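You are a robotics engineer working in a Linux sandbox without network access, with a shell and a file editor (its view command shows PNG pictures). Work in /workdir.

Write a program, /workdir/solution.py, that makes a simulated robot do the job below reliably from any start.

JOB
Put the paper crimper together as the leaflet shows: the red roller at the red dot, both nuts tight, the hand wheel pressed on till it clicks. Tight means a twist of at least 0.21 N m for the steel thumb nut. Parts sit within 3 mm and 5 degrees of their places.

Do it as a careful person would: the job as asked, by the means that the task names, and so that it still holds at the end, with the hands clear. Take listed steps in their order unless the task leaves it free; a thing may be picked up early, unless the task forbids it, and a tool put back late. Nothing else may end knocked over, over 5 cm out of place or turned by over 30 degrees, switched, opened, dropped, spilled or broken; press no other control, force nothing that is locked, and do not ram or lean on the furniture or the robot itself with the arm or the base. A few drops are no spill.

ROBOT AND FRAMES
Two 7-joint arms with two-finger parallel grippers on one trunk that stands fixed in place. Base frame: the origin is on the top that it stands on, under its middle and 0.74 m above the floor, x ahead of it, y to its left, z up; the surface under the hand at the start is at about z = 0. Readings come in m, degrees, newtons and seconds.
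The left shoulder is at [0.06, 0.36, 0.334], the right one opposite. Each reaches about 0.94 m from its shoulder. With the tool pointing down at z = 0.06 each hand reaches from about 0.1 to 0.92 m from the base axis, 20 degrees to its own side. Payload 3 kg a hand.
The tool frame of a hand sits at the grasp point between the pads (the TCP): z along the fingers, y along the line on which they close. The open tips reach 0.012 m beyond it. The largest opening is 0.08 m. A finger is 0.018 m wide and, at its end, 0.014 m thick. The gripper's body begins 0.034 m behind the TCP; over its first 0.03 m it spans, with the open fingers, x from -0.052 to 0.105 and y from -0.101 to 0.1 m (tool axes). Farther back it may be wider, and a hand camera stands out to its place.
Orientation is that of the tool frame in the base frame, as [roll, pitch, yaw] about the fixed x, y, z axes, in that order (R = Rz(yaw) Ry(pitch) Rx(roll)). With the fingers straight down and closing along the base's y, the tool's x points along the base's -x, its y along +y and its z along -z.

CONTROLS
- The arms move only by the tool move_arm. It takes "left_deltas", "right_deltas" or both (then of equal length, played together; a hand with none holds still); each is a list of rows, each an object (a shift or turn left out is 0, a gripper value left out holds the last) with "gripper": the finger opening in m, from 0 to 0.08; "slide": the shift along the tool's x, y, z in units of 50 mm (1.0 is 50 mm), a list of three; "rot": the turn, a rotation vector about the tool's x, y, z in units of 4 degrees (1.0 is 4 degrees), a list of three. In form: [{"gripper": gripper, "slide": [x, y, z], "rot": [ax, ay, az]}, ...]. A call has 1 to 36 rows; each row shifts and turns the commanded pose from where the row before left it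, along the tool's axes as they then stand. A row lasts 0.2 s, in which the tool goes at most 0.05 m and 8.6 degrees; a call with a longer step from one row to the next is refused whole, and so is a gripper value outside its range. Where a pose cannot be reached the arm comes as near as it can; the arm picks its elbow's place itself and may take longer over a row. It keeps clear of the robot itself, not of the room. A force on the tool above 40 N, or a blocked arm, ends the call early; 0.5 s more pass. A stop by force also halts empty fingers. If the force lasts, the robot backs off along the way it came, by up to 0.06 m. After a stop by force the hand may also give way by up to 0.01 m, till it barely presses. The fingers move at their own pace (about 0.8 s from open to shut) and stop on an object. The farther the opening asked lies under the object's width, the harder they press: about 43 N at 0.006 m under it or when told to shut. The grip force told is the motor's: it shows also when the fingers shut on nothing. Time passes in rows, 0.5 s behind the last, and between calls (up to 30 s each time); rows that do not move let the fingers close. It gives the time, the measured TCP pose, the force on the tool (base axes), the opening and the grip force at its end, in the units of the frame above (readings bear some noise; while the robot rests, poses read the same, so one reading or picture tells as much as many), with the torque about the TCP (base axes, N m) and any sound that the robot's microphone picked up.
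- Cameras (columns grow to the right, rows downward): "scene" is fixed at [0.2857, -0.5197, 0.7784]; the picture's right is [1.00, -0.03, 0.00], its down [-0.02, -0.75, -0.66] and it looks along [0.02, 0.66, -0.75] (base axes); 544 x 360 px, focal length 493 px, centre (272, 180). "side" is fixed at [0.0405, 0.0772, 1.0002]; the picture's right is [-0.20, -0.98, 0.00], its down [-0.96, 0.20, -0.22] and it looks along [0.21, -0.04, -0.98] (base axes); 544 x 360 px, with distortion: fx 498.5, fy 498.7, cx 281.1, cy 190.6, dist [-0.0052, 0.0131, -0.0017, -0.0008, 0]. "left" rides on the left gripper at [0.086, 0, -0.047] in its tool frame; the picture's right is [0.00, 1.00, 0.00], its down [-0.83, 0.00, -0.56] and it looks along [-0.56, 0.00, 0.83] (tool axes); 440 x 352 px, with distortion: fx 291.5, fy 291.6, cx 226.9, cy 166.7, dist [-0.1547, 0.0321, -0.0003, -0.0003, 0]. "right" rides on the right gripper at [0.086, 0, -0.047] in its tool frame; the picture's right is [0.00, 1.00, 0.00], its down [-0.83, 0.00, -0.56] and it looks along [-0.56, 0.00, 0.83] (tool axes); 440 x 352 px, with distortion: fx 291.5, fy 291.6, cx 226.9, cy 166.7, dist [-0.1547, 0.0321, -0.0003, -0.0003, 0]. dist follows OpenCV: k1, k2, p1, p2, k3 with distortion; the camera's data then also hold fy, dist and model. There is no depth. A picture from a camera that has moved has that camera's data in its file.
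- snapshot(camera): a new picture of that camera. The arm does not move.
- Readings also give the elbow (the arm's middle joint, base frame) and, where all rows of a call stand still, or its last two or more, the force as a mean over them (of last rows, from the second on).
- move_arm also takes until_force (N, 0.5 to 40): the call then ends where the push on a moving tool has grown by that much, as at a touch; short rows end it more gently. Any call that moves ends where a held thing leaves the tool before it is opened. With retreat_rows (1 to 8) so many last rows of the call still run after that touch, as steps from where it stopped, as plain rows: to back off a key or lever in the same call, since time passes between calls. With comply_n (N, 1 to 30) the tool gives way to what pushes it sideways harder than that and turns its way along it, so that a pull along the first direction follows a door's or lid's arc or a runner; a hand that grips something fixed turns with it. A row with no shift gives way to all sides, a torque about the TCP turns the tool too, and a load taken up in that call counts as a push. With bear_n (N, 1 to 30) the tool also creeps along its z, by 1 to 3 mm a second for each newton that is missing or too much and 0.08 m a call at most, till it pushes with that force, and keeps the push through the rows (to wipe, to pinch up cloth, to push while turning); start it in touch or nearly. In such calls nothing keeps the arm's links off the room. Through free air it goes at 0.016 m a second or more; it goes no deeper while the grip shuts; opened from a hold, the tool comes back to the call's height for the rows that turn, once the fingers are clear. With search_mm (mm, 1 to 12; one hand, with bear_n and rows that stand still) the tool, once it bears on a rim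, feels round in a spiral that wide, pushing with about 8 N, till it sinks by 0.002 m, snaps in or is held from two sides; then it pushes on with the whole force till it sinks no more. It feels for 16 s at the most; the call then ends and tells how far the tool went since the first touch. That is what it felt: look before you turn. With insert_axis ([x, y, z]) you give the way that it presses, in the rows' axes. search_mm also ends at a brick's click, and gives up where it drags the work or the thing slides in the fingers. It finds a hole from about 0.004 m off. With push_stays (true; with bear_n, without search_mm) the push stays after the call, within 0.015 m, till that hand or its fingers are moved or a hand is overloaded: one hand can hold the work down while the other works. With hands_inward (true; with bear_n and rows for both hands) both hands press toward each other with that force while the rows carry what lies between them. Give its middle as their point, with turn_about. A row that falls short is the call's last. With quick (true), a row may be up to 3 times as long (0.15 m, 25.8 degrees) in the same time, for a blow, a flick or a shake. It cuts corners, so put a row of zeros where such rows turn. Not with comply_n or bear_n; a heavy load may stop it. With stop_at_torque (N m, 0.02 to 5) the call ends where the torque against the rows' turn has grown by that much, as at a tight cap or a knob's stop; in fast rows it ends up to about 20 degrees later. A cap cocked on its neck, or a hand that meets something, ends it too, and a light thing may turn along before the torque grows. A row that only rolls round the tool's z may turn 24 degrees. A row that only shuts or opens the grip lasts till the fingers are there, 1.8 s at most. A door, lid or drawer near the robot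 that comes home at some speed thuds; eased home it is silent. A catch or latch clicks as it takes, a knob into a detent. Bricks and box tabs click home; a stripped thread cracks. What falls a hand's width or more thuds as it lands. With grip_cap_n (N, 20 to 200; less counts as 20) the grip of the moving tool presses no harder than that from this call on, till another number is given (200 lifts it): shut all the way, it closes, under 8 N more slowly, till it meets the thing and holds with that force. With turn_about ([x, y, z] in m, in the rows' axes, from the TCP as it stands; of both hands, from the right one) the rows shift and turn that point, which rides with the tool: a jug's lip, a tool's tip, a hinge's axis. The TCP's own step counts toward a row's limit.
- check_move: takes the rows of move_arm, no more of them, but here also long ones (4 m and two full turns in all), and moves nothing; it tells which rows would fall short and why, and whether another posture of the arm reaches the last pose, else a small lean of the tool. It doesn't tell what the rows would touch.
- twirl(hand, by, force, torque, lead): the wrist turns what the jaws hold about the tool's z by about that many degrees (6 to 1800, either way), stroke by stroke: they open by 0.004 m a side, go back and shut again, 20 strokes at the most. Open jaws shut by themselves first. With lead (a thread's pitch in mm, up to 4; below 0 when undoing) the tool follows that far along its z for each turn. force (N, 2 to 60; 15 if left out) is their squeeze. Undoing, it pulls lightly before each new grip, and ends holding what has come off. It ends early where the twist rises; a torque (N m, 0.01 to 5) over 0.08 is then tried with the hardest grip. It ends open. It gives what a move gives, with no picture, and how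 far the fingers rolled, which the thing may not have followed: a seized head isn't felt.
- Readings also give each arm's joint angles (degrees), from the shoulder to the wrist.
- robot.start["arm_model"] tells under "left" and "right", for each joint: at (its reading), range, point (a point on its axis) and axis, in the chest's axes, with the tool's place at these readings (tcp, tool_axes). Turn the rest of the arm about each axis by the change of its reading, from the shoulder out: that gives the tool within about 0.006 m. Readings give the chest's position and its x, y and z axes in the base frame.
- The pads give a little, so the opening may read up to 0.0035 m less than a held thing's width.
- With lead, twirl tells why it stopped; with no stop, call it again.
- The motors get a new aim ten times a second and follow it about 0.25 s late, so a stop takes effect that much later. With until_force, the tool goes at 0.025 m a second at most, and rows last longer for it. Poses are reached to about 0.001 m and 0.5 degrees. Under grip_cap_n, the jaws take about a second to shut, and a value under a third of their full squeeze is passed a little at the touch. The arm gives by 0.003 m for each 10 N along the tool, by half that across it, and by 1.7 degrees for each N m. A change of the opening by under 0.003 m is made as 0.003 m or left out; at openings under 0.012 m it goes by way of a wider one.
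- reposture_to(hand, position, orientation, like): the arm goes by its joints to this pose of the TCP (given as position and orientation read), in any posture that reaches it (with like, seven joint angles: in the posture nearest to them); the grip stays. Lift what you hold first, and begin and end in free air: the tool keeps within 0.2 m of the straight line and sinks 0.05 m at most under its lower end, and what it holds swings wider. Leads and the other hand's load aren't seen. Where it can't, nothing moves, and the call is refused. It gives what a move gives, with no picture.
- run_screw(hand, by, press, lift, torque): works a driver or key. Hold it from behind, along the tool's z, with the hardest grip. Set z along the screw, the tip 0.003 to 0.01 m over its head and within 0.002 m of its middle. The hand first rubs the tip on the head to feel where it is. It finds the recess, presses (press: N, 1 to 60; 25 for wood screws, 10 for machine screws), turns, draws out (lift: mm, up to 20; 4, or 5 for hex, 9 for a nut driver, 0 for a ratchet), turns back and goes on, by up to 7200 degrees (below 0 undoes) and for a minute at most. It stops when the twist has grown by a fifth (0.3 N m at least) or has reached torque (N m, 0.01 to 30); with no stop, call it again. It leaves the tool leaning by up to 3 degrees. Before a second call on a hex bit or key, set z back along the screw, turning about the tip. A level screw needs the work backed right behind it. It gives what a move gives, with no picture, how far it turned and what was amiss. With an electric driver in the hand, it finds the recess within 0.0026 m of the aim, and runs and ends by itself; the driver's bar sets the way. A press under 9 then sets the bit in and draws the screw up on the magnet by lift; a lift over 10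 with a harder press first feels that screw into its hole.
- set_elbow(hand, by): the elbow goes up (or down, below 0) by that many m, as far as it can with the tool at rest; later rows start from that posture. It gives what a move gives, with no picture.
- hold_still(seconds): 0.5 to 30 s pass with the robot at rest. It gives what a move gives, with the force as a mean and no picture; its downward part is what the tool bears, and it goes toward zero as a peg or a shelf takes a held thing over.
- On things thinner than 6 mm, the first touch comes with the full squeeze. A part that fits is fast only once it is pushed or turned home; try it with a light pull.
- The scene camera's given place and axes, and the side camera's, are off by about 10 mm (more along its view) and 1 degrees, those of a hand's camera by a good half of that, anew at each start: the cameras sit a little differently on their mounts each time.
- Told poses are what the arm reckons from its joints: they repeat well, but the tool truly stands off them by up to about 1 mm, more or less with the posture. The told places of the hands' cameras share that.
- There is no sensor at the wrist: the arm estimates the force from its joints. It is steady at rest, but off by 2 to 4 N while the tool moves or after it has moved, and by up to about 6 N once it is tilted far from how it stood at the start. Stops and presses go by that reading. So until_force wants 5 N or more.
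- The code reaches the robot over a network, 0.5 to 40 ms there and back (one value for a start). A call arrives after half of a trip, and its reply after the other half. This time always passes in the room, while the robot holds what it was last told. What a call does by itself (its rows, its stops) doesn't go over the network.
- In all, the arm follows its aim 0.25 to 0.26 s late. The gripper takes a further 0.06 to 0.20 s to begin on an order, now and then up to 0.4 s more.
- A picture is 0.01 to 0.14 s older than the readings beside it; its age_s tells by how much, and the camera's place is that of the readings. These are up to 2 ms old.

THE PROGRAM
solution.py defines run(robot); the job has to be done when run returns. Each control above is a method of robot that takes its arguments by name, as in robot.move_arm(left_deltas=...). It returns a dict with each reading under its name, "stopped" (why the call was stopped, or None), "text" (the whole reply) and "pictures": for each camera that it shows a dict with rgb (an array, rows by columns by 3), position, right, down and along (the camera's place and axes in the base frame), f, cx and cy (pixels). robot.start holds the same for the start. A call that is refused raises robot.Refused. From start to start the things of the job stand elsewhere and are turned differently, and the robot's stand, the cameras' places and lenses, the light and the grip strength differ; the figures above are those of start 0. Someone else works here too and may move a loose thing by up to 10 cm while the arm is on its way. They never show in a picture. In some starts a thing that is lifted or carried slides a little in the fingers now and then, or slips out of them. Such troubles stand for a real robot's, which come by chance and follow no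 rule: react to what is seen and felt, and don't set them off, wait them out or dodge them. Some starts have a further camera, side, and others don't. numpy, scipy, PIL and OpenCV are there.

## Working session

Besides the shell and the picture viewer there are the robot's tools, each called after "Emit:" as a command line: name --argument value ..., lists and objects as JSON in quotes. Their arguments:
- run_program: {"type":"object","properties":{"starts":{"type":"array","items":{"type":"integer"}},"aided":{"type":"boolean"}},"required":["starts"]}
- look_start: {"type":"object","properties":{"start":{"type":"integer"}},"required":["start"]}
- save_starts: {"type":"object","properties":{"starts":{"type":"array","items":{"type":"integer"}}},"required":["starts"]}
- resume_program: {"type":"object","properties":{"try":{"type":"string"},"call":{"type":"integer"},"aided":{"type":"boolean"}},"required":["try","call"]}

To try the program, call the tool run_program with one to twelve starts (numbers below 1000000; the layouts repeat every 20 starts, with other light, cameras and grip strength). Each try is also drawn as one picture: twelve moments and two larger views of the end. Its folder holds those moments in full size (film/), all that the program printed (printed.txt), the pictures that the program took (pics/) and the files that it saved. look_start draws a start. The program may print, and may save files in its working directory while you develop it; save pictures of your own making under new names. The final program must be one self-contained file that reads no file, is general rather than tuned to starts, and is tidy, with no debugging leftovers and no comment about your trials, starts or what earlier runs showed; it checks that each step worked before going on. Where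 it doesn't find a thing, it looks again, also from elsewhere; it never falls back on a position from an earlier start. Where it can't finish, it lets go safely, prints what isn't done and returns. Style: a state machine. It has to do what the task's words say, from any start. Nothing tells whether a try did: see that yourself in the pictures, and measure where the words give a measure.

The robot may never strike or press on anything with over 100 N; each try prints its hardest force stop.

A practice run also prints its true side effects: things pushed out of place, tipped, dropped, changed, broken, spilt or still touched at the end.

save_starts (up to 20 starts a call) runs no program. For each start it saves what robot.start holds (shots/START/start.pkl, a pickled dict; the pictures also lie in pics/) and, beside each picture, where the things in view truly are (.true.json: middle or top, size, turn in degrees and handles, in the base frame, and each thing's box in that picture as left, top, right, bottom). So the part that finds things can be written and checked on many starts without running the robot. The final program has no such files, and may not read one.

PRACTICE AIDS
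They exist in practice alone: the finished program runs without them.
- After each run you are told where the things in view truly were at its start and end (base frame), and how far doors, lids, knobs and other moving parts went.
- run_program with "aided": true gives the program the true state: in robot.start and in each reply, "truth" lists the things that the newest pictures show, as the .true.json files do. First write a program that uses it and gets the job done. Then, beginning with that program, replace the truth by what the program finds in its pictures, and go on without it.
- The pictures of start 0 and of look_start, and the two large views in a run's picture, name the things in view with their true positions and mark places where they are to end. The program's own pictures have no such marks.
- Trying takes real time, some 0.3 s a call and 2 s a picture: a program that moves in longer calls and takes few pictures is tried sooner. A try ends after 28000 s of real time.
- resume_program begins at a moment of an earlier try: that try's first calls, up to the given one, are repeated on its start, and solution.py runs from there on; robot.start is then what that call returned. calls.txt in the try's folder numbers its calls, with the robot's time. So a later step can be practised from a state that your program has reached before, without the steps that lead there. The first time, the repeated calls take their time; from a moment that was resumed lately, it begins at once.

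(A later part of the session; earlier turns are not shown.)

```bash
cd /workdir && cat src/00* src/05* src/10* src/15*
```

```text
"""Assembles the paper crimper that the leaflet shows."""

import itertools
import math
from dataclasses import dataclass, field, replace
from functools import cache, cached_property, reduce

import cv2
import numpy as np
from scipy import ndimage
from scipy.spatial import cKDTree
from scipy.spatial.distance import cdist
from scipy.spatial.transform import Rotation

MM = 0.001
X, Y, Z = np.eye(3)
DOWN = np.diag([-1.0, 1.0, -1.0])


def unit(v):
    return v / np.maximum(np.linalg.norm(v, axis=-1, keepdims=True), 1e-12)


def turn(rotvec):
    """The rotation matrix of a rotation vector in radians."""
    return cv2.Rodrigues(np.asarray(rotvec, float))[0]


def about(axis, degrees):
    return turn(np.asarray(axis) * math.radians(degrees))


def rotvec_of(R):
    cosine = (R.trace() - 1) / 2
    if cosine < -0.9:
        return Rotation.from_matrix(R).as_rotvec()
    skew = np.array([R[2, 1] - R[1, 2], R[0, 2] - R[2, 0], R[1, 0] - R[0, 1]]) / 2
    sine = math.hypot(*skew)
    return skew * (math.atan2(sine, cosine) / max(sine, 1e-12))


def heading(degrees):
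    return np.array([math.cos(math.radians(degrees)), math.sin(math.radians(degrees)), 0.0])


def bearing(v):
    return math.degrees(math.atan2(v[1], v[0]))


def wrap(degrees):
    return (degrees + 180.0) % 360.0 - 180.0


def roll_pitch_yaw(R):
    yaw = bearing(R[:, 0])
    rest = about(Z, -yaw) @ R
    return [bearing((rest[1, 1], -rest[1, 2])), bearing((rest[0, 0], -rest[2, 0])), yaw]


def angle_between(a, b):
    return math.degrees(math.acos(np.clip(unit(a) @ unit(b), -1.0, 1.0)))


def swing(a, b):
    """The shortest rotation that takes direction a to direction b."""
    return about(unit(np.cross(a, b)), angle_between(a, b))


def flat(v):
    """The distance in the table's plane."""
    return math.hypot(v[0], v[1])


def tool_axes(yaw, pitch=0.0):
    """Fingers down, the camera looking toward yaw; pitch raises its gaze."""
    return about(Z, yaw) @ about(Y, -pitch) @ DOWN


@dataclass
class Pose:
    p: np.ndarray
    R: np.ndarray

    def __matmul__(self, other):
        return Pose(self.p + self.R @ other.p, self.R @ other.R)

    def inverse(self):
        return Pose(-self.R.T @ self.p, self.R.T)

    def place(self, points):
        return self.p + np.asarray(points) @ self.R.T

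    def local(self, points):
        return (np.asarray(points) - self.p) @ self.R

    def shifted(self, by):
        return Pose(self.p + by, self.R)

    def toward(self, other, share):
        spin = rotvec_of(self.R.T @ other.R)
        return Pose(self.p + share * (other.p - self.p), self.R @ turn(share * spin))

    def apart(self, other):
        """The distance and the angle in degrees to another pose."""
        spin = rotvec_of(self.R.T @ other.R)
        return np.linalg.norm(other.p - self.p), math.degrees(np.linalg.norm(spin))

    @property
    def axis(self):
        return self.R[:, 2]


# ---------------------------------------------------------------- settings

AREA = ((0.09, 0.72), (-0.32, 0.54))    # where parts are looked for
KIT_REACH = 0.33                        # how far to the right of the base its own parts are laid out
NEAREST_WALLS = (0.65, 0.53)            # kept to until the walls have been seen
LEAFLET_LEAN = 36
FAINT = 0.025                           # the brightness step per pixel from which an edge counts
MOUNT_DOUBT = np.array([5 * MM, 5 * MM, 8 * MM, 0.015, 0.015, 0.015])
SUSPECTED, BELIEVED, SURE = 0.24, 0.38, 0.55    # how well the pictures bear a thing out
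CAMERA = np.array([0.086, 0.0, -0.047])
ROBOT_GAP = 20 * MM
TRAVEL_LEVEL = 0.175                    # above the finished crimper
OPEN_MIDDLE = np.array([0.38, 0.05, 0.0])
# Where room is short, a swing starts and ends so much higher, and so much nearer to the open middle.
DETOURS = ((0, 0), (0.04, 0), (0, 0.07), (0.04, 0.07), (0, 0.14), (0.09, 0), (0.09, 0.14), (0.15, 0.07), (0.22, 0.14))
SWIVELS = (0, 15, -15, 30, -30, 50, -50)
STRETCHED, FOLDED = 28, 145             # the bends of an elbow between which it is at ease
AWKWARD = 5.0                           # the cost from which a grasp is better avoided
DEAR = 16.0                             # the cost from which a plan is not used
NO_POINTS = np.zeros((0, 3))

# The place, the yaw and the elbow's swivel of a hand that is out of the way.
PARKING = {"left": ((0.36, 0.33, 0.62), -90, 15), "right": ((0.34, -0.42, 0.55), 0, 0)}
# The elbow's swivel, and x, y and yaw of the hand, for the pictures of the whole bench.
ROUNDS = {"left": (25, [(0.34, 0.36, 0), (0.34, 0.17, 0), (0.40, 0.33, -90), (0.46, 0.33, -170), (0.46, 0.15, -170)]),
          "right": (0, [(0.32, -0.15, 0), (0.32, 0.05, 0), (0.32, 0.20, 0), (0.34, 0.17, 90), (0.38, 0.0, 90),
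                        (0.38, -0.18, 90), (0.42, -0.12, 180), (0.42, 0.12, 180), (0.38, 0.12, 235)])}


# ---------------------------------------------------------------- pictures

@cache
def finger_boxes(opening):
    """The two fingers as boxes (low corner, high corner) in the tool frame."""
    half = opening / 2
    boxes = []
    for side in (1, -1):
        for inner, outer, wide, near, far in ((0.0, 0.015, 0.009, 0.012, -0.008),
                                              (0.004, 0.022, 0.010, -0.008, -0.018),
                                              (0.009, 0.028, 0.011, -0.018, -0.034)):
            ys = sorted((side * (half + inner), side * (half + outer)))
            boxes.append(((-wide, ys[0], far), (wide, ys[1], near)))
    return np.array(boxes)


def box_corners(box):
    return np.array(list(itertools.product(*zip(*box))))


def sample(image, uv):
    """The picture's values at the places uv, whatever the shape of that array."""
    if not uv.size:
        return np.zeros(uv.shape[:-1] + image.shape[2:])
    places = uv.reshape(-1, uv.shape[-2], 2).astype(np.float32)
    values = cv2.remap(image, places, None, cv2.INTER_LINEAR, borderMode=cv2.BORDER_CONSTANT)
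    return values.reshape(uv.shape[:-1] + image.shape[2:])


def ramp(values, low, high):
    return np.clip((values - low) / (high - low), 0.0, 1.0)


class Mount:
    """What is learnt about a hand camera: how it truly sits, and how it sees grey."""

    def __init__(self):
        self.grey = None
        self.correct(np.zeros(6))

    def correct(self, error):
        self.error = error
        self.pose = Pose(error[:3], turn(error[3:]))


class View:
    """A picture of a hand camera, with the pose of that hand."""

    def __init__(self, picture, mount, tool, opening):
        axes = np.array([picture["right"], picture["down"], picture["along"]], float).T
        self.told = Pose(np.array(picture["position"], float), Rotation.from_matrix(axes).as_matrix())
        self.mount, self.tool = mount, tool
        self.focal = np.array([picture["f"], picture.get("fy", picture["f"])], float)
        self.centre = np.array([picture["cx"], picture["cy"]], float)
        self.lens = np.array(picture.get("dist", np.zeros(5)), float)
        self.rgb = np.asarray(picture["rgb"], np.float32)
        self.opening = opening
        self.cues = {}

    @property
    def eye(self):
        return self.told @ self.mount.pose

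    def project(self, points):
        q = self.eye.local(points)
        x, y = (np.clip(q[..., i] / np.maximum(q[..., 2], 1e-3), -1.3, 1.3) for i in (0, 1))
        k1, k2, p1, p2, k3 = self.lens
        r = x * x + y * y
        radial = 1 + r * (k1 + r * (k2 + r * k3))
        bent = np.stack([x * radial + 2 * p1 * x * y + p2 * (r + 2 * x * x),
                         y * radial + p1 * (r + 2 * y * y) + 2 * p2 * x * y], -1)
        return self.centre + self.focal * bent

    def slopes(self, points):
        """The points' places in the picture, and how these move per metre along x, y and z."""
        uv = self.project(points[:, None] + 1e-4 * np.eye(4, 3, -1))
        return uv[:, 0], (uv[:, 1:] - uv[:, :1]) / 1e-4

    @cached_property
    def open(self):
        """1 where the picture shows the room, 0 on the fingers and at the border."""
        mask = np.zeros(self.rgb.shape[:2], np.uint8)
        mask[3:-3, 3:-3] = 1
        grow = np.array([[-1.0], [1.0]]) * (0.7 * MM if self.mount.error.any() else 6 * MM)
        for box in finger_boxes(self.opening):
            outline = cv2.convexHull(self.project(self.tool.place(box_corners(box + grow))).astype(np.int32))
            cv2.fillConvexPoly(mask, outline, 0)
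        return mask.astype(np.float32)

    def open_without(self, things, grow=2):
        """As open, and 0 on the things too, with a border of that many pixels."""
        mask = self.open.copy()
        for thing in things:
            for part in thing.shape.body:
                points = thing.pose.place(part)
                if len(part) == 8 and thing.shape.size > 0.2:
                    points = thing.skin[::7]
                points = points[self.eye.local(points)[:, 2] > 0.02]
                if len(points) > 2:
                    outline = cv2.convexHull(self.project(points).round().astype(np.int32))
                    cv2.fillConvexPoly(mask, outline, 0)
                    cv2.polylines(mask, [outline], True, 0, 2 * grow)
        return mask

    def shows(self, points):
        return sample(self.open, self.project(points)) > 0.9

    def table_colour(self):
        """The median colour of the work area, most of which is bare table."""
        places = np.array(list(itertools.product(np.arange(*AREA[0], 0.01), np.arange(*AREA[1], 0.01), [0.0])))
        return np.median(sample(self.rgb, self.project(places))[self.shows(places)], axis=0)

    @cached_property
    def image(self):
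        """The picture, scaled so that the table is about 1 in all three colours."""
        return cv2.GaussianBlur(self.rgb, (0, 0), 0.6) / self.mount.grey.astype(np.float32)

    @cached_property
    def grain(self):
        """Per pixel: the edge's doubled direction as a vector, of length near 1 at a clear edge."""
        dx, dy = (cv2.Scharr(self.image, cv2.CV_32F, i, 1 - i) / 32 for i in (1, 0))
        xx, yy, xy = (dx * dx).mean(2), (dy * dy).mean(2), (dx * dy).mean(2)
        return np.dstack([xx - yy, 2 * xy]) / (xx + yy + FAINT ** 2)[..., None]

    def edginess(self, spread):
        return cv2.GaussianBlur(np.linalg.norm(self.grain, axis=2), (0, 0), spread)

    def cue(self, name):
        """A map from 0 to 1 of how much each pixel looks like the named material."""
        if name not in self.cues:
            r, g, b = cv2.split(self.image + np.float32(0.03))
            warmth, yellowness = (r - b) / r, (g - b) / np.maximum(r - b, 0.05)
            self.cues[name] = {
                "green": lambda: ramp((g - r) / g, 0.06, 0.16) * ramp((g - b) / g, 0.0, 0.06),
                "red": lambda: ramp((r - g) / r, 0.2, 0.4) * ramp(yellowness, 0.3, 0.15),
                "wood": lambda: ramp(warmth, 0.2, 0.35) * ramp(yellowness, 0.25, 0.35) * ramp(yellowness, 0.66, 0.58),
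                "lit brass": lambda: ramp(warmth, 0.25, 0.5) * ramp(yellowness, 0.57, 0.65),
                "shaded brass": lambda: ramp(warmth, 0.6, 0.7) * ramp(yellowness, 0.3, 0.4),
                "brass": lambda: ndimage.grey_closing(np.maximum(self.cue("lit brass"), self.cue("shaded brass")), 5),
                "dark": lambda: ramp(cv2.max(r, g), 0.8, 0.55),
                "busy": lambda: ramp(self.edginess(4.0), 0.15, 0.4),
                "grey": lambda: ramp((np.maximum(r, g) - np.minimum(r, b)) / g, 0.35, 0.2) * ramp(g, 0.4, 0.6),
                "grey edges": lambda: self.cue("grey") * ramp(self.edginess(2.0), 0.1, 0.6),
            }[name]().astype(np.float32)
        return self.cues[name]


# ---------------------------------------------------------------- the parts

def circle(x, y, z, radius, step=1.6 * MM):
    """Points on a level circle and their tangents."""
    angles = np.linspace(0, 2 * np.pi, max(16, round(2 * np.pi * radius / step)), endpoint=False)
    cos, sin, zero = np.cos(angles), np.sin(angles), np.zeros_like(angles)
    return np.stack([x + radius * cos, y + radius * sin, z + zero], 1), np.stack([-sin, cos, zero], 1)


def segment(a, b, step=4 * MM):
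    """Points along a straight edge and their tangents."""
    a, b = np.array(a, float), np.array(b, float)
    count = max(2, round(np.linalg.norm(b - a) / step))
    shares = (np.arange(count)[:, None] + 0.5) / count
    return a + shares * (b - a), np.tile(unit(b - a), (count, 1))


def rim(half_x, half_y, z, corner):
    """The four straight sides of a level rectangle with rounded corners."""
    return ([segment((corner - half_x, y, z), (half_x - corner, y, z)) for y in (-half_y, half_y)]
            + [segment((x, corner - half_y, z), (x, half_y - corner, z)) for x in (-half_x, half_x)])


@dataclass(eq=False)
class Shape:
    """A rigid thing as upright cylinders (x, y, bottom, top, radius), boxes and visible edges.

    It can rest at some tilts, and its true edges stand off those of the model by its roughness.
    """

    name: str
    cue: str
    rounds: np.ndarray
    boxes: np.ndarray
    lines: list
    tilts: tuple = (0,)
    is_round: bool = False
    roughness: float = 0.0

    @cached_property
    def edges(self):
        return tuple(np.vstack(column) for column in zip(*self.lines))

    @cached_property
    def skin(self):
        """Points all over the surface, closer together than a finger is thick."""
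        points = []
        for x, y, bottom, top, radius in self.rounds:
            heights = np.linspace(bottom, top, math.ceil((top - bottom) / (4 * MM)) + 1)
            points += [circle(x, y, z, radius, 4 * MM)[0] for z in heights]
            points += [circle(x, y, z, r, 5 * MM)[0] for z in (bottom, top)
                       for r in np.arange(radius - 5 * MM, 0, -5 * MM)]
        for low, high in self.boxes:
            step = 10 * MM if (high - low).max() > 0.3 else 5 * MM
            ticks = [np.linspace(a, b, math.ceil((b - a) / step) + 1) for a, b in zip(low, high)]
            grid = np.stack(np.meshgrid(*ticks), -1).reshape(-1, 3)
            points.append(grid[((grid == low) | (grid == high)).any(1)])
        return np.vstack(points)

    @cached_property
    def size(self):
        return np.linalg.norm(self.skin, axis=1).max()

    @cached_property
    def half(self):
        return self.skin[:, 2].max()

    @property
    def is_small(self):
        return self.is_round and bool(self.half < 0.03)

    @cached_property
    def radius(self):
        return self.rounds[:, 4].max()

    @cached_property
    def body(self):
        """The outer corners of the cylinders and boxes, each part by itself."""
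        return ([np.vstack([circle(x, y, z, radius, 1.0)[0] for z in (bottom, top)])
                 for x, y, bottom, top, radius in self.rounds] + [box_corners(box) for box in self.boxes])

    def outline(self, eye):
        """The edges as seen from eye, with the contour lines of the cylinders."""
        lines = [self.edges]
        for x, y, bottom, top, radius in self.rounds:
            away = math.hypot(eye[0] - x, eye[1] - y)
            if away > 1.5 * radius:
                for side in (1, -1):
                    angle = math.atan2(eye[1] - y, eye[0] - x) + side * math.acos(radius / away)
                    foot = (x + radius * math.cos(angle), y + radius * math.sin(angle))
                    lines.append(segment((*foot, bottom), (*foot, top), 2 * MM))
        return tuple(np.vstack(column) for column in zip(*lines))

    def holds(self, points):
        """Which of the points lie inside this shape."""
        inside = ((points[:, None] > self.boxes[:, 0]) & (points[:, None] < self.boxes[:, 1])).all(2).any(1)
        for x, y, bottom, top, radius in self.rounds:
            inside |= (np.hypot(points[:, 0] - x, points[:, 1] - y) < radius) & (bottom < points[:, 2]) & (points[:, 2] < top)
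        return inside

    def hides(self, points, eye, grow):
        """Which of the points lie behind this shape, seen from eye."""
        ray = eye - points
        ray[np.abs(ray) < 1e-9] = 1e-9
        hidden = np.zeros(len(points), bool)
        for x, y, bottom, top, radius in self.rounds:
            u, v = points[:, 0] - x, points[:, 1] - y
            a = ray[:, 0] ** 2 + ray[:, 1] ** 2
            middle = -(u * ray[:, 0] + v * ray[:, 1]) / a
            spread = np.sqrt(np.maximum(middle ** 2 - (u * u + v * v - (radius + grow) ** 2) / a, 0))
            ends = np.sort((np.array([[bottom - grow], [top + grow]]) - points[:, 2]) / ray[:, 2], 0)
            hidden |= np.maximum(np.maximum(ends[0], middle - spread), 0) < np.minimum(ends[1], middle + spread)
        for low, high in self.boxes:
            a, b = (low - grow - points) / ray, (high + grow - points) / ray
            hidden |= np.maximum(np.minimum(a, b).max(1), 0) < np.maximum(a, b).min(1)
        return hidden


def lathe(name, cue, steps, bores=(0, 0), tilts=(0,)):
    """A round part from its steps (length, radius) in mm, from the foot up, about its middle."""
    levels = np.cumsum([0] + [length for length, _ in steps]) * MM
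    levels -= levels[-1] / 2
    rounds = np.array([(0, 0, levels[i], levels[i + 1], radius * MM) for i, (_, radius) in enumerate(steps)])
    lines = [circle(0, 0, z, radius) for _, _, bottom, top, radius in rounds for z in (bottom, top)]
    lines += [circle(0, 0, z, bore * MM) for z, bore in zip(levels[[0, -1]], bores) if bore]
    return Shape(name, cue, rounds, np.zeros((0, 2, 3)), lines, tilts, is_round=True)


def slab(name, cue, size, corner, marks, rounds=(), boxes=()):
    """A flat part from its size, the circles (x, y, radius) on its top and what is added, in mm."""
    half = np.array(size) * MM / 2
    lines = rim(half[0], half[1], half[2], corner * MM) + rim(half[0], half[1], -half[2], corner * MM)
    lines += [circle(x * MM, y * MM, half[2], radius * MM) for x, y, radius in marks]
    return Shape(name, cue, np.array(rounds).reshape(-1, 5) * MM,
                 np.array([(-half, half), *np.array(boxes).reshape(-1, 2, 3) * MM]), lines)


# The base's x runs from the red roller's hole to the other one.
BASE = slab("base", "green", (168, 64, 18), 4, [(-15.5, 0, 7.1), (15.5, 0, 7.1)],
            rounds=[(x, 0, 9, 115, 4) for x in (-66, 66)], boxes=[((-106, -11, -9), (106, 11, -5))])
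PLATE = slab("plate", "green", (164, 40, 10), 9, [(-66, 0, 4.9), (-15.5, 0, 7.1), (15.5, 0, 7.1), (66, 0, 4.9)])
BLOCK = slab("parts block", "wood", (110, 110, 26), 5, [(x, y, 6.5) for x in (-31, 31) for y in (-31, 31)])
LEAFLET = slab("leaflet", "paper", (328, 420, 2), 0, [])
BUSH = lathe("bush", "brass", [(7, 5.9), (9, 10.4)], (4.4, 4.4), (0, 180, 90, 57))
NUT = lathe("nut", "grey", [(7.5, 8.2), (10.5, 13.7)], (4.5, 4.5), (0, 180, 90, 54))
BRASS_NUT = replace(NUT, name="brass nut", cue="brass", tilts=(0,))
WHEEL = replace(lathe("hand wheel", "dark", [(15, 11), (12, 25)], (4.2, 0), (0, 180, 90, 47)), roughness=1.2 * MM)
SLEEVE = lathe("sleeve", "dark", [(80, 8.8)], (4.5, 4.5), (0, 90))
DRIVE = lathe("red roller", "red", [(20, 4), (70, 15), (34, 4)], tilts=(0, 90, 180))
IDLER = lathe("idle roller", "grey", [(20, 4), (70, 15), (20, 4)], tilts=(0, 90))
PEG = lathe("peg", "grey", [(18, 4)])
KIT = {PLATE: 1, DRIVE: 1, SLEEVE: 2, WHEEL: 1, IDLER: 1, BUSH: 4, NUT: 2}


@dataclass(eq=False)
class Thing:
    shape: Shape
    pose: Pose
    fixed: bool = False
    score: float = 0.0
    inspected: bool = False

    @property
    def skin(self):
        return self.pose.place(self.shape.skin)

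    @property
    def tilt(self):
        return angle_between(self.pose.axis, Z)

    @property
    def foot(self):
        return self.skin[:, 2].min()

    @property
    def top(self):
        return self.skin[:, 2].max()


def resting(shape, place, floor, tilt=0.0, yaw=0.0):
    """The shape lying on a floor with its middle over place and its top leaning toward yaw."""
    R = about(Z, yaw) @ about(Y, tilt)
    return Thing(shape, Pose(np.array([place[0], place[1], floor - (shape.skin @ R[2]).min()]), R))
```

```bash
cd /workdir && cat src/20* src/25*
```

```text
# ---------------------------------------------------------------- fitting shapes to pictures

def freedom(shifts=(), spins=()):
    """The ways in which a fit may move a thing, as columns scaled to the doubt in each.

    Shifts are vectors in m, spins are vectors in degrees.
    """
    return np.array([np.r_[shift, 0, 0, 0] for shift in shifts]
                    + [np.r_[0, 0, 0, np.radians(spin)] for spin in spins]).reshape(-1, 6).T


def on_floor(thing, doubt=5 * MM):
    """A thing at rest can slide, and turn about the vertical."""
    return freedom([X * doubt, Y * doubt], [Z * 10])


def any_way(thing):
    """A thing that leans on another can also rise and tip."""
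    return np.hstack([on_floor(thing), freedom([Z * 2 * MM], [X * 6, Y * 6])])


def behind(points, eye, others, thing):
    """Which of the thing's points the other things hide from an eye."""
    hidden = np.zeros(len(points), bool)
    others = [other for other in others if other is not thing]
    offsets = np.array([other.pose.p for other in others]).reshape(-1, 3) - eye
    sight = thing.pose.p - eye
    gaps = np.linalg.norm(offsets - np.clip(offsets @ sight / (sight @ sight), 0, 1)[:, None] * sight, axis=1)
    for other, gap in zip(others, gaps):
        if gap < other.shape.size + thing.shape.size:
            hidden |= other.shape.hides(other.pose.local(points), other.pose.local(eye), -0.5 * MM)
    return hidden


def visible_edges(thing, view, others):
    """The thing's edges in a picture: points, pixels, normals, and pixels per metre along x, y, z."""
    own_eye = thing.pose.local(view.eye.p)
    points, tangents = thing.shape.outline(own_eye)
    keep = ~thing.shape.hides(points, own_eye, -0.25 * MM)
    points, tangents = thing.pose.place(points[keep]), tangents[keep] @ thing.pose.R.T
    uv, slopes = view.slopes(points)
    keep = (sample(view.open, uv) > 0.9) & ~behind(points, view.eye.p, others, thing)
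    along = unit(np.einsum("ni,nij->nj", tangents[keep], slopes[keep]))
    return points[keep], uv[keep], along[:, ::-1] * [1, -1], slopes[keep]


def alignment(view, uv, normals):
    """From -1 to 1: whether the picture has an edge across these normals at these pixels."""
    grain, across, down = sample(view.grain, uv), normals[..., 0], normals[..., 1]
    return grain[..., 0] * (across ** 2 - down ** 2) + 2 * grain[..., 1] * across * down


def nearest_edges(view, uv, normals, reach):
    """How many pixels along each normal the picture's edge lies, and how far to trust it."""
    steps = np.arange(-math.ceil(3 * reach) - 2, math.ceil(3 * reach) + 3) / 2
    profile = sample(view.image, uv[:, None] + steps[:, None] * normals[:, None])
    rise = np.sqrt(((profile[:, 2:] - profile[:, :-2]) ** 2).mean(2))
    before, here, after = rise[:, :-2], rise[:, 1:-1], rise[:, 2:]
    appeal = (here >= before) * (here > after) * np.sqrt(here) * np.exp(-0.5 * (steps[2:-2] / reach) ** 2)
    best = np.arange(len(uv)), appeal.argmax(1)
    bend = np.maximum(2 * here[best] - before[best] - after[best], 1e-6)
    offsets = steps[2:-2][best[1]] + np.clip((after[best] - before[best]) / bend, -1, 1) / 4
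    trust = np.maximum(alignment(view, uv + offsets[:, None] * normals, normals), 0) * (appeal[best] > 0)
    return offsets, trust


def shifted_edges(view, uv, normals, reach):
    """As nearest_edges, but all edges are shifted together, which holds over many pixels."""
    shifts = np.mgrid[-reach:reach + 1, -reach:reach + 1].reshape(2, -1).T
    match = alignment(view, uv + shifts[:, None], normals)
    best = (match.mean(1) - 0.03 * (shifts ** 2).sum(1) / reach ** 2).argmax()
    return normals @ shifts[best], np.maximum(match[best], 0)


def blur(thing, view):
    """The thing's roughness in pixels."""
    return min(3.0, thing.shape.roughness * view.focal[0] / np.linalg.norm(view.eye.p - thing.pose.p))


def fit(things, ways, views, others=(), reaches=(3, 2, 1.5, 1, 1), mount=None):
    """Moves the things, each in its ways, till their edges match the pictures; with them a mount."""
    ends = np.cumsum([0] + [way.shape[1] for way in ways] + [6 if mount else 0])
    moved = np.zeros(ends[-1])
    if mount:
        moved[-6:] = mount.error / MOUNT_DOUBT
    for reach in reaches:
        normal, pull = np.eye(len(moved)), -moved.copy()
        for (i, thing), view in itertools.product(enumerate(things), views):
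            points, uv, normals, slopes = visible_edges(thing, view, others)
            if len(points) < 6:
                continue
            span = max(reach, blur(thing, view))
            offsets, trust = (shifted_edges if span > 3 else nearest_edges)(view, uv, normals, span)
            rate = np.einsum("nij,nj->ni", slopes, normals)
            J = np.zeros((len(points), len(moved)))
            J[:, ends[i]:ends[i + 1]] = np.hstack([rate, np.cross(points - thing.pose.p, rate)]) @ ways[i]
            if view.mount is mount:
                eye = view.eye
                J[:, -6:] = -np.hstack([rate @ eye.R, np.cross(points - eye.p, rate) @ eye.R]) * MOUNT_DOUBT
            weight = trust / (1 + (offsets / (0.7 * span)) ** 2)
            normal += J.T @ (J * weight[:, None])
            pull += J.T @ (weight * offsets)
        step = np.linalg.solve(normal, pull)
        moved += step
        for i, thing in enumerate(things):
            change = ways[i] @ step[ends[i]:ends[i + 1]]
            thing.pose = Pose(thing.pose.p + change[:3], turn(change[3:]) @ thing.pose.R)
        if mount:
            mount.correct(moved[-6:] * MOUNT_DOUBT)


def agreement(thing, views, others=()):
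    """From 0 to 1: the share of the thing's visible edges that the pictures bear out."""
    total, count = 0.0, 10
    for view in views:
        _, uv, normals, _ = visible_edges(thing, view, others)
        if len(uv):
            span = max(1.0, blur(thing, view))
            offsets, trust = nearest_edges(view, uv, normals, span)
            total += (trust * np.exp(-0.5 * (offsets / (0.8 * span)) ** 2)).sum()
            count += len(uv)
    return total / count


def best_shift(thing, shifts, views, others=()):
    """The shift among those given at which the edges match best, and how well they do."""
    total, count = np.zeros(len(shifts)), 10
    for view in views:
        _, uv, normals, slopes = visible_edges(thing, view, others)
        if len(uv):
            total += alignment(view, uv + np.tensordot(shifts, slopes, (1, 1)), normals).sum(1)
            count += len(uv)
    return shifts[total.argmax()], total.max() / count


def lattice(*spans):
    """All sums of steps along some directions; each span is (direction, reach, step)."""
    lines = [np.arange(-round(reach / step), round(reach / step) + 1)[:, None] * step * direction
             for direction, reach, step in spans]
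    return np.array([sum(parts) for parts in itertools.product(*lines)])


# ---------------------------------------------------------------- finding things

CELL = 2.5 * MM
GRID = np.stack(np.meshgrid(np.arange(*AREA[0], CELL), np.arange(*AREA[1], CELL), [0.0], indexing="ij"), -1)[:, :, 0]


def consensus(views, cue, layers, known=()):
    """For some layers of points: how much the pictures agree that this material is there."""
    total, seen = np.zeros((2, *layers.shape[:-1]), np.float32)
    for view in views:
        shown = view.open_without(known)
        votes = sample(np.dstack([shown * view.cue(cue), shown]), view.project(layers))
        total += votes[..., 0]
        seen += votes[..., 1]
    return total / (seen + 0.5)


def levels(heights, grid=GRID):
    return np.array([grid + height * Z for height in heights], np.float32)


def rectangles(material, half, count):
    """The best rectangular patches of a map that have these half sides, as (place, yaw)."""
    material = material.copy()
    reach = math.ceil((np.linalg.norm(half) + 12 * MM) / CELL)
    offsets = np.stack(np.mgrid[-reach:reach + 1, -reach:reach + 1], -1) * CELL
    matches = []
    for yaw in range(0, 180, 4):
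        beyond = (np.abs(offsets @ about(Z, yaw)[:2, :2]) - half).max(-1)
        inside, around = beyond < 0, (beyond > 3 * MM) & (beyond < 12 * MM)
        matches.append(cv2.filter2D(material, -1, inside / inside.sum() - 0.7 * around / around.sum(),
                                    borderType=cv2.BORDER_CONSTANT))
    match, yaws = np.max(matches, 0), 4 * np.argmax(matches, 0)
    for _ in range(count):
        cell = np.unravel_index(match.argmax(), match.shape)
        if match[cell] < 0.15:
            return
        yield GRID[cell], yaws[cell]
        match[(np.abs((GRID - GRID[cell]) @ about(Z, yaws[cell]))[..., :2] < half + half.min()).all(-1)] = 0


def guess_slabs(views, shape, known=(), count=1):
    """First guesses of a flat shape's pose on the table."""
    material = consensus(views, shape.cue, levels([2 * shape.boxes[0, 1, 2]]), known)[0]
    return [resting(shape, place, 0.0, yaw=yaw) for place, yaw in rectangles(material, shape.boxes[0, 1, :2], count)]


def peaks(material, width, count):
    """The places of a map's highest hills of about that width."""
    smooth = cv2.GaussianBlur(material, (0, 0), 0.25 * width / CELL)
    tops = np.argwhere((smooth == ndimage.maximum_filter(smooth, round(width / CELL))) & (smooth > 0.2))
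    return [GRID[tuple(cell)] for cell in sorted(tops, key=lambda cell: -smooth[tuple(cell)])[:count]]


def floors_under(place, known, margin=0.0):
    """The heights at which something may lie at a place: the table, and the tops of flat things there."""
    floors = {0.0}
    for thing in known:
        if thing.shape in (BASE, PLATE, BLOCK):
            offset = np.abs(thing.pose.local(place * (1, 1, 0) + thing.pose.p[2] * Z))
            floors |= {round(thing.pose.p[2] + high[2], 3) for _, high in thing.shape.boxes
                       if (offset[:2] < high[:2] + margin).all()}
    return sorted(floors)


def ways_to_lie(shape, place, known):
    """Two lists of guesses for a small round part at a place: the likely ones, and the rest."""
    floors = floors_under(place, known, shape.radius)
    stacked = [2 * other.half for other in (BUSH, NUT, WHEEL)]
    return ([resting(shape, place, floor) for floor in floors + stacked],
            [resting(shape, place, floor, tilt, yaw) for floor in floors for tilt in shape.tilts[1:]
             for yaw in (range(0, 360, 15) if tilt % 180 else [0])])


def ways_to_stand(shape, place, known):
    """As ways_to_lie for a long round part; a roller may stand with its shaft in a hole."""
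    floors = floors_under(place, known, 8 * MM)
    floors += [floor - 20 * MM for floor in floors if floor > 20 * MM and shape is not SLEEVE]
    return ([resting(shape, place, floor, tilt) for floor in floors for tilt in shape.tilts if tilt != 90],)


def guess_rounds(views, shape, known, count):
    """First guesses of a round shape's pose: for each likely place, the ways it may lie there."""
    cue = "grey edges" if shape.cue == "grey" else shape.cue
    alike = [thing for thing in known if thing.shape is LEAFLET
             or thing.shape.is_round and shape.cue in (thing.shape.cue, "grey")]
    if shape.is_small:
        yield from (ways_to_lie(shape, thing.pose.p, known) for thing in known
                    if thing.shape.is_round and not thing.fixed and abs(thing.foot - 2 * shape.half) < 2.5 * MM
                    and floors_under(thing.pose.p, known, thing.shape.radius) == [0.0])
        floors = [0.0, 0.01, 0.018, 0.026] + [thing.top for thing in known if thing.shape is PLATE and thing.fixed]
        material = consensus(views, cue, levels(np.array(floors) + 1.6 * shape.half), alike).max(0)
        yield from (ways_to_lie(shape, place, known) for place in peaks(material, 2 * shape.radius, count))
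        return
    maps = consensus(views, cue, levels([shape.radius, 0.04, 0.06, 0.08]), alike)
    yield from (ways_to_stand(shape, place, known) for place in peaks(maps[1:].mean(0), 2 * shape.radius, count))
    bottom, top = shape.rounds[shape.rounds[:, 4].argmax(), 2:4]
    for place, yaw in rectangles(maps[0], np.array([(top - bottom) / 2, shape.radius]), count):
        yield ([resting(shape, place - (top + bottom) / 2 * heading(way), floor, 90, way)
                for floor in floors_under(place, known) for way in yaw + np.array([-4, 0, 4, 176, 180, 184])],)


def shown(thing, view, others):
    """Whether most of the thing is in a picture, near enough and not hidden."""
    points = thing.skin[::5]
    return (np.linalg.norm(view.eye.p - thing.pose.p) < 0.45
            and (view.shows(points) & ~behind(points, view.eye.p, others, thing)).mean() > 0.6)


def best_views(thing, views, others, count):
    """The pictures that show most of the thing, and largest."""
    views = [view for view in views if view.shows(thing.skin[::9]).any()]
    worth = [len(visible_edges(thing, view, others)[0]) / np.linalg.norm(view.eye.p - thing.pose.p) for view in views]
    return [views[i] for i in np.argsort(worth)[::-1][:count] if worth[i] > 0]


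def colouring(thing, views, others):
    """From 0 to 1: how much of a round thing's thickest part has the colour of its material."""
    x, y, bottom, top, radius = thing.shape.rounds[thing.shape.rounds[:, 4].argmax()]
    heights = np.linspace(bottom, top, 7)[1:-1]
    points = thing.pose.place(np.vstack([circle(x, y, z, 0.75 * radius, 1.0)[0] for z in heights]))
    votes = [[0.0]]
    for view in views:
        keep = view.shows(points) & ~behind(points, view.eye.p, others, thing)
        votes.append(sample(view.cue(thing.shape.cue), view.project(points))[keep])
    return np.concatenate(votes).mean()


def silhouette(thing, views, others):
    """From 0 to 1: how well a small thing's outline fits the patch of its colour."""
    disc = np.array([(x, y) for x in range(-14, 15) for y in range(-14, 15) if math.hypot(x, y) < 14.5]) / 11
    alike = [other for other in others if other.shape.cue == thing.shape.cue]
    both, either = 0.0, 10.0
    for view in views:
        eye, size = view.eye.p, thing.shape.size
        rays = thing.pose.p + size * disc @ swing(Z, thing.pose.p - eye)[:, :2].T - eye
        front, back = (eye + rays + depth * unit(rays) for depth in (-size / 2, 0.1))
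        inside = thing.shape.hides(thing.pose.local(back), thing.pose.local(eye), 0.0)
        keep = view.shows(front) & ~behind(front, eye, others, thing) & (inside | ~behind(back, eye, alike, thing))
        colour = sample(view.cue(thing.shape.cue), view.project(front))
        both += np.minimum(colour, inside)[keep].sum()
        either += np.maximum(colour, inside)[keep].sum()
    return both / either


def likeness(thing, views, others):
    """From 0 to 1: how well the pictures bear the thing out, in edges and in colour.

    The edges of brass drown in its glints, so there the outline counts as much.
    """
    edges = agreement(thing, views, others)
    if thing.shape.cue == "brass":
        return (edges + ramp(silhouette(thing, views, others), 0.4, 1.0)) / 2
    return edges * min(1.0, 2.5 * colouring(thing, views, others)) if thing.shape.is_round else edges


def overlaps(thing, others):
    """Whether a good part of the thing would lie inside another."""
    points = thing.pose.p + 0.8 * (thing.skin[::3] - thing.pose.p)
    return any(other.shape.holds(other.pose.local(points)).mean() > 0.15
               for other in others if other is not thing and other.shape is not PEG)


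def settle(rounds, views, known):
    """Fits the guesses for one place, a list at a time till one is sure, and gives the best or None."""
    shifts = lattice((X, 9 * MM, 1.5 * MM), (Y, 9 * MM, 1.5 * MM))
    views = best_views(max(rounds[0], key=lambda guess: guess.foot), views, known, 7)
    results = []
    for guesses in rounds if views else ():
        tried = []
        for guess in guesses:
            shift, match = best_shift(guess, shifts, views, known)
            tried.append((match, Thing(guess.shape, guess.pose.shifted(shift))))
        tried = [thing for _, thing in sorted(tried, key=lambda pair: -pair[0])]
        kinds = {(round(thing.tilt), round(bearing(thing.pose.axis) / 45)): thing for thing in tried[::-1]}
        for thing in dict.fromkeys([*tried[:2], *kinds.values()]):
            fit([thing], [on_floor(thing)], views, known, (2, 1.5, 1, 1))
            thing.score = 0.0 if overlaps(thing, known) else likeness(thing, views, known)
            results.append(thing)
        best = max(results, key=lambda thing: thing.score, default=None)
        if best and best.score > SURE + 0.05:
            return best
    if not results or best.score < 0.8 * SUSPECTED:
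        return None
    leaning = replace(best)
    fit([leaning], [any_way(leaning)], views, known, (3, 2, 2, 1.5, 1, 1))
    leaning.score = likeness(leaning, views, known)
    return leaning if leaning.score > best.score + 0.08 and not overlaps(leaning, known) else best


def find_parts(views, shape, known, count, hunches=()):
    """Up to count parts of that shape besides those known, best first. Hunches are parts as they may lie.

    What only one picture of several shows counts for less.
    """
    expected = [([hunch], *(ways_to_lie(shape, hunch.pose.p, known) if shape.is_small else ())) for hunch in hunches]
    if shape.is_round:
        places = guess_rounds(views, shape, known, count + 5)
    else:
        places = (([replace(guess, pose=guess.pose.shifted(floor * Z)) for floor in floors_under(guess.pose.p, known)],)
                  for guess in guess_slabs(views, shape, known, count + 2))
    found = []
    for rounds in itertools.chain(expected, places):
        thing = settle(rounds, views, known)
        if thing and sum(shown(thing, view, known) for view in views) < min(2, len(views)):
            thing.score *= 0.7
        if thing and thing.score > SUSPECTED and not mistaken(thing, views, known):
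            found = [other for other in found if other.score > thing.score or not overlaps(other, [thing])]
            found += [] if overlaps(thing, found) else [thing]
        if sum(other.score > SURE for other in found) >= count:
            break
    return sorted(found, key=lambda thing: -thing.score)[:count]


def mistaken(thing, views, known):
    """Whether an unsure small part is more likely one of another kit: a tile far to the right, or a brass nut."""
    if thing.score > SURE or not thing.shape.is_small:
        return False
    if not upright(thing) and thing.pose.p[1] < known[0].pose.p[1] - KIT_REACH:
        return True
    rival = thing.shape is BUSH and settle([[resting(BRASS_NUT, thing.pose.p, 0.0)]], views, known)
    return bool(rival) and rival.score > thing.score


def find_dot(views, base, known):
    """The side of the base's x (1 or -1) on which the red dot is; None if no dot shows."""
    places = list(itertools.product((1, -1), (1, -1)))
    spots = np.array([circle(15.5 * MM * side, 22 * MM * edge, 9 * MM, 2 * MM)[0] for side, edge in places])
    redness = consensus(views, "red", base.pose.place(spots), [thing for thing in known if thing is not base]).mean(1)
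    return places[redness.argmax()][0] if redness.max() > 0.3 + np.sort(redness)[-2] else None


def line_match(views, points, direction, known=()):
    """How well the pictures show an edge along direction, for each row of points."""
    total, seen = np.zeros((2, *points.shape[:-2]))
    for view in views:
        uv = view.project(points)
        normals = unit(view.project(points + MM * direction) - uv)[..., ::-1] * [1, -1]
        shown = sample(view.open_without(known), uv) * (view.eye.local(points)[..., 2] > 0.05)
        total += (shown * alignment(view, uv, normals)).sum(-1)
        seen += shown.sum(-1)
    return total / (seen + 0.3 * points.shape[-2])


def first_hill(values):
    """The index of the first hill that is nearly as high as the highest."""
    foot = np.argmax(values > 0.6 * values.max())
    return foot + np.argmax(values[foot:foot + 4])


def find_leaflet(views, base, known):
    """The easel behind the base, by its foot line, its two side edges and its green pictures."""
    starts = base.pose.p * (1, 1, 0) + np.arange(0.09, 0.24, MM)[:, None] * X
    yaws = np.arange(-6.0, 6.1, 0.5)
    along = np.array([heading(90 + yaw) for yaw in yaws])[:, None, None]
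    match = line_match(views, starts[:, None] + np.linspace(-0.14, 0.14, 30)[:, None] * along, along, known)
    row = match.max(1).argmax()
    R = about(Z, yaws[row]) @ about(Y, LEAFLET_LEAN - 90)
    length, width = 2 * LEAFLET.boxes[0, 1, :2]
    feet = starts[first_hill(match[row])] + np.arange(-width, width, MM)[:, None] * R[:, 1]
    face = feet[:, None] + np.linspace(0.0, 0.15, 25)[:, None] * R[:, 0]
    sides = ndimage.maximum_filter1d(line_match(views, face, R[:, 0], known), 5)
    green = np.cumsum(consensus(views, "green", face, known).sum(1))
    apart = round(width / MM)
    between = green[apart:] - green[:-apart]
    middle = feet[(sides[apart:] + sides[:-apart] + between / (between.max() + 1e-6)).argmax() + apart // 2]
    return Thing(LEAFLET, Pose(middle + length / 2 * R[:, 0], R), fixed=True)


def find_wall(views, known):
    """The y of the foot of the wall on the left, as far out as the table can be seen."""
    ys = NEAREST_WALLS[1] + np.arange(-0.06, 0.17, MM)
    match = line_match(views, ys[:, None, None] * Y + np.linspace(0.2, 0.6, 40)[:, None] * X, X, known)
    return ys[first_hill(match)]


def find_clutter(views, known):
    """Points of whatever else stands on the bench: all pictures show something unknown there."""
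    layers = levels(np.arange(0.015, 0.14, 0.015), GRID[::3, ::3])
    busy = consensus(views, "busy", layers, known) > 0.6
    points = layers[ndimage.binary_opening(np.logical_and.accumulate(busy), np.ones((1, 2, 2)))]
    apart = cKDTree(np.vstack([thing.skin[:, :2] for thing in known])).query(points[:, :2])[0]
    return points[apart > 0.03]
```

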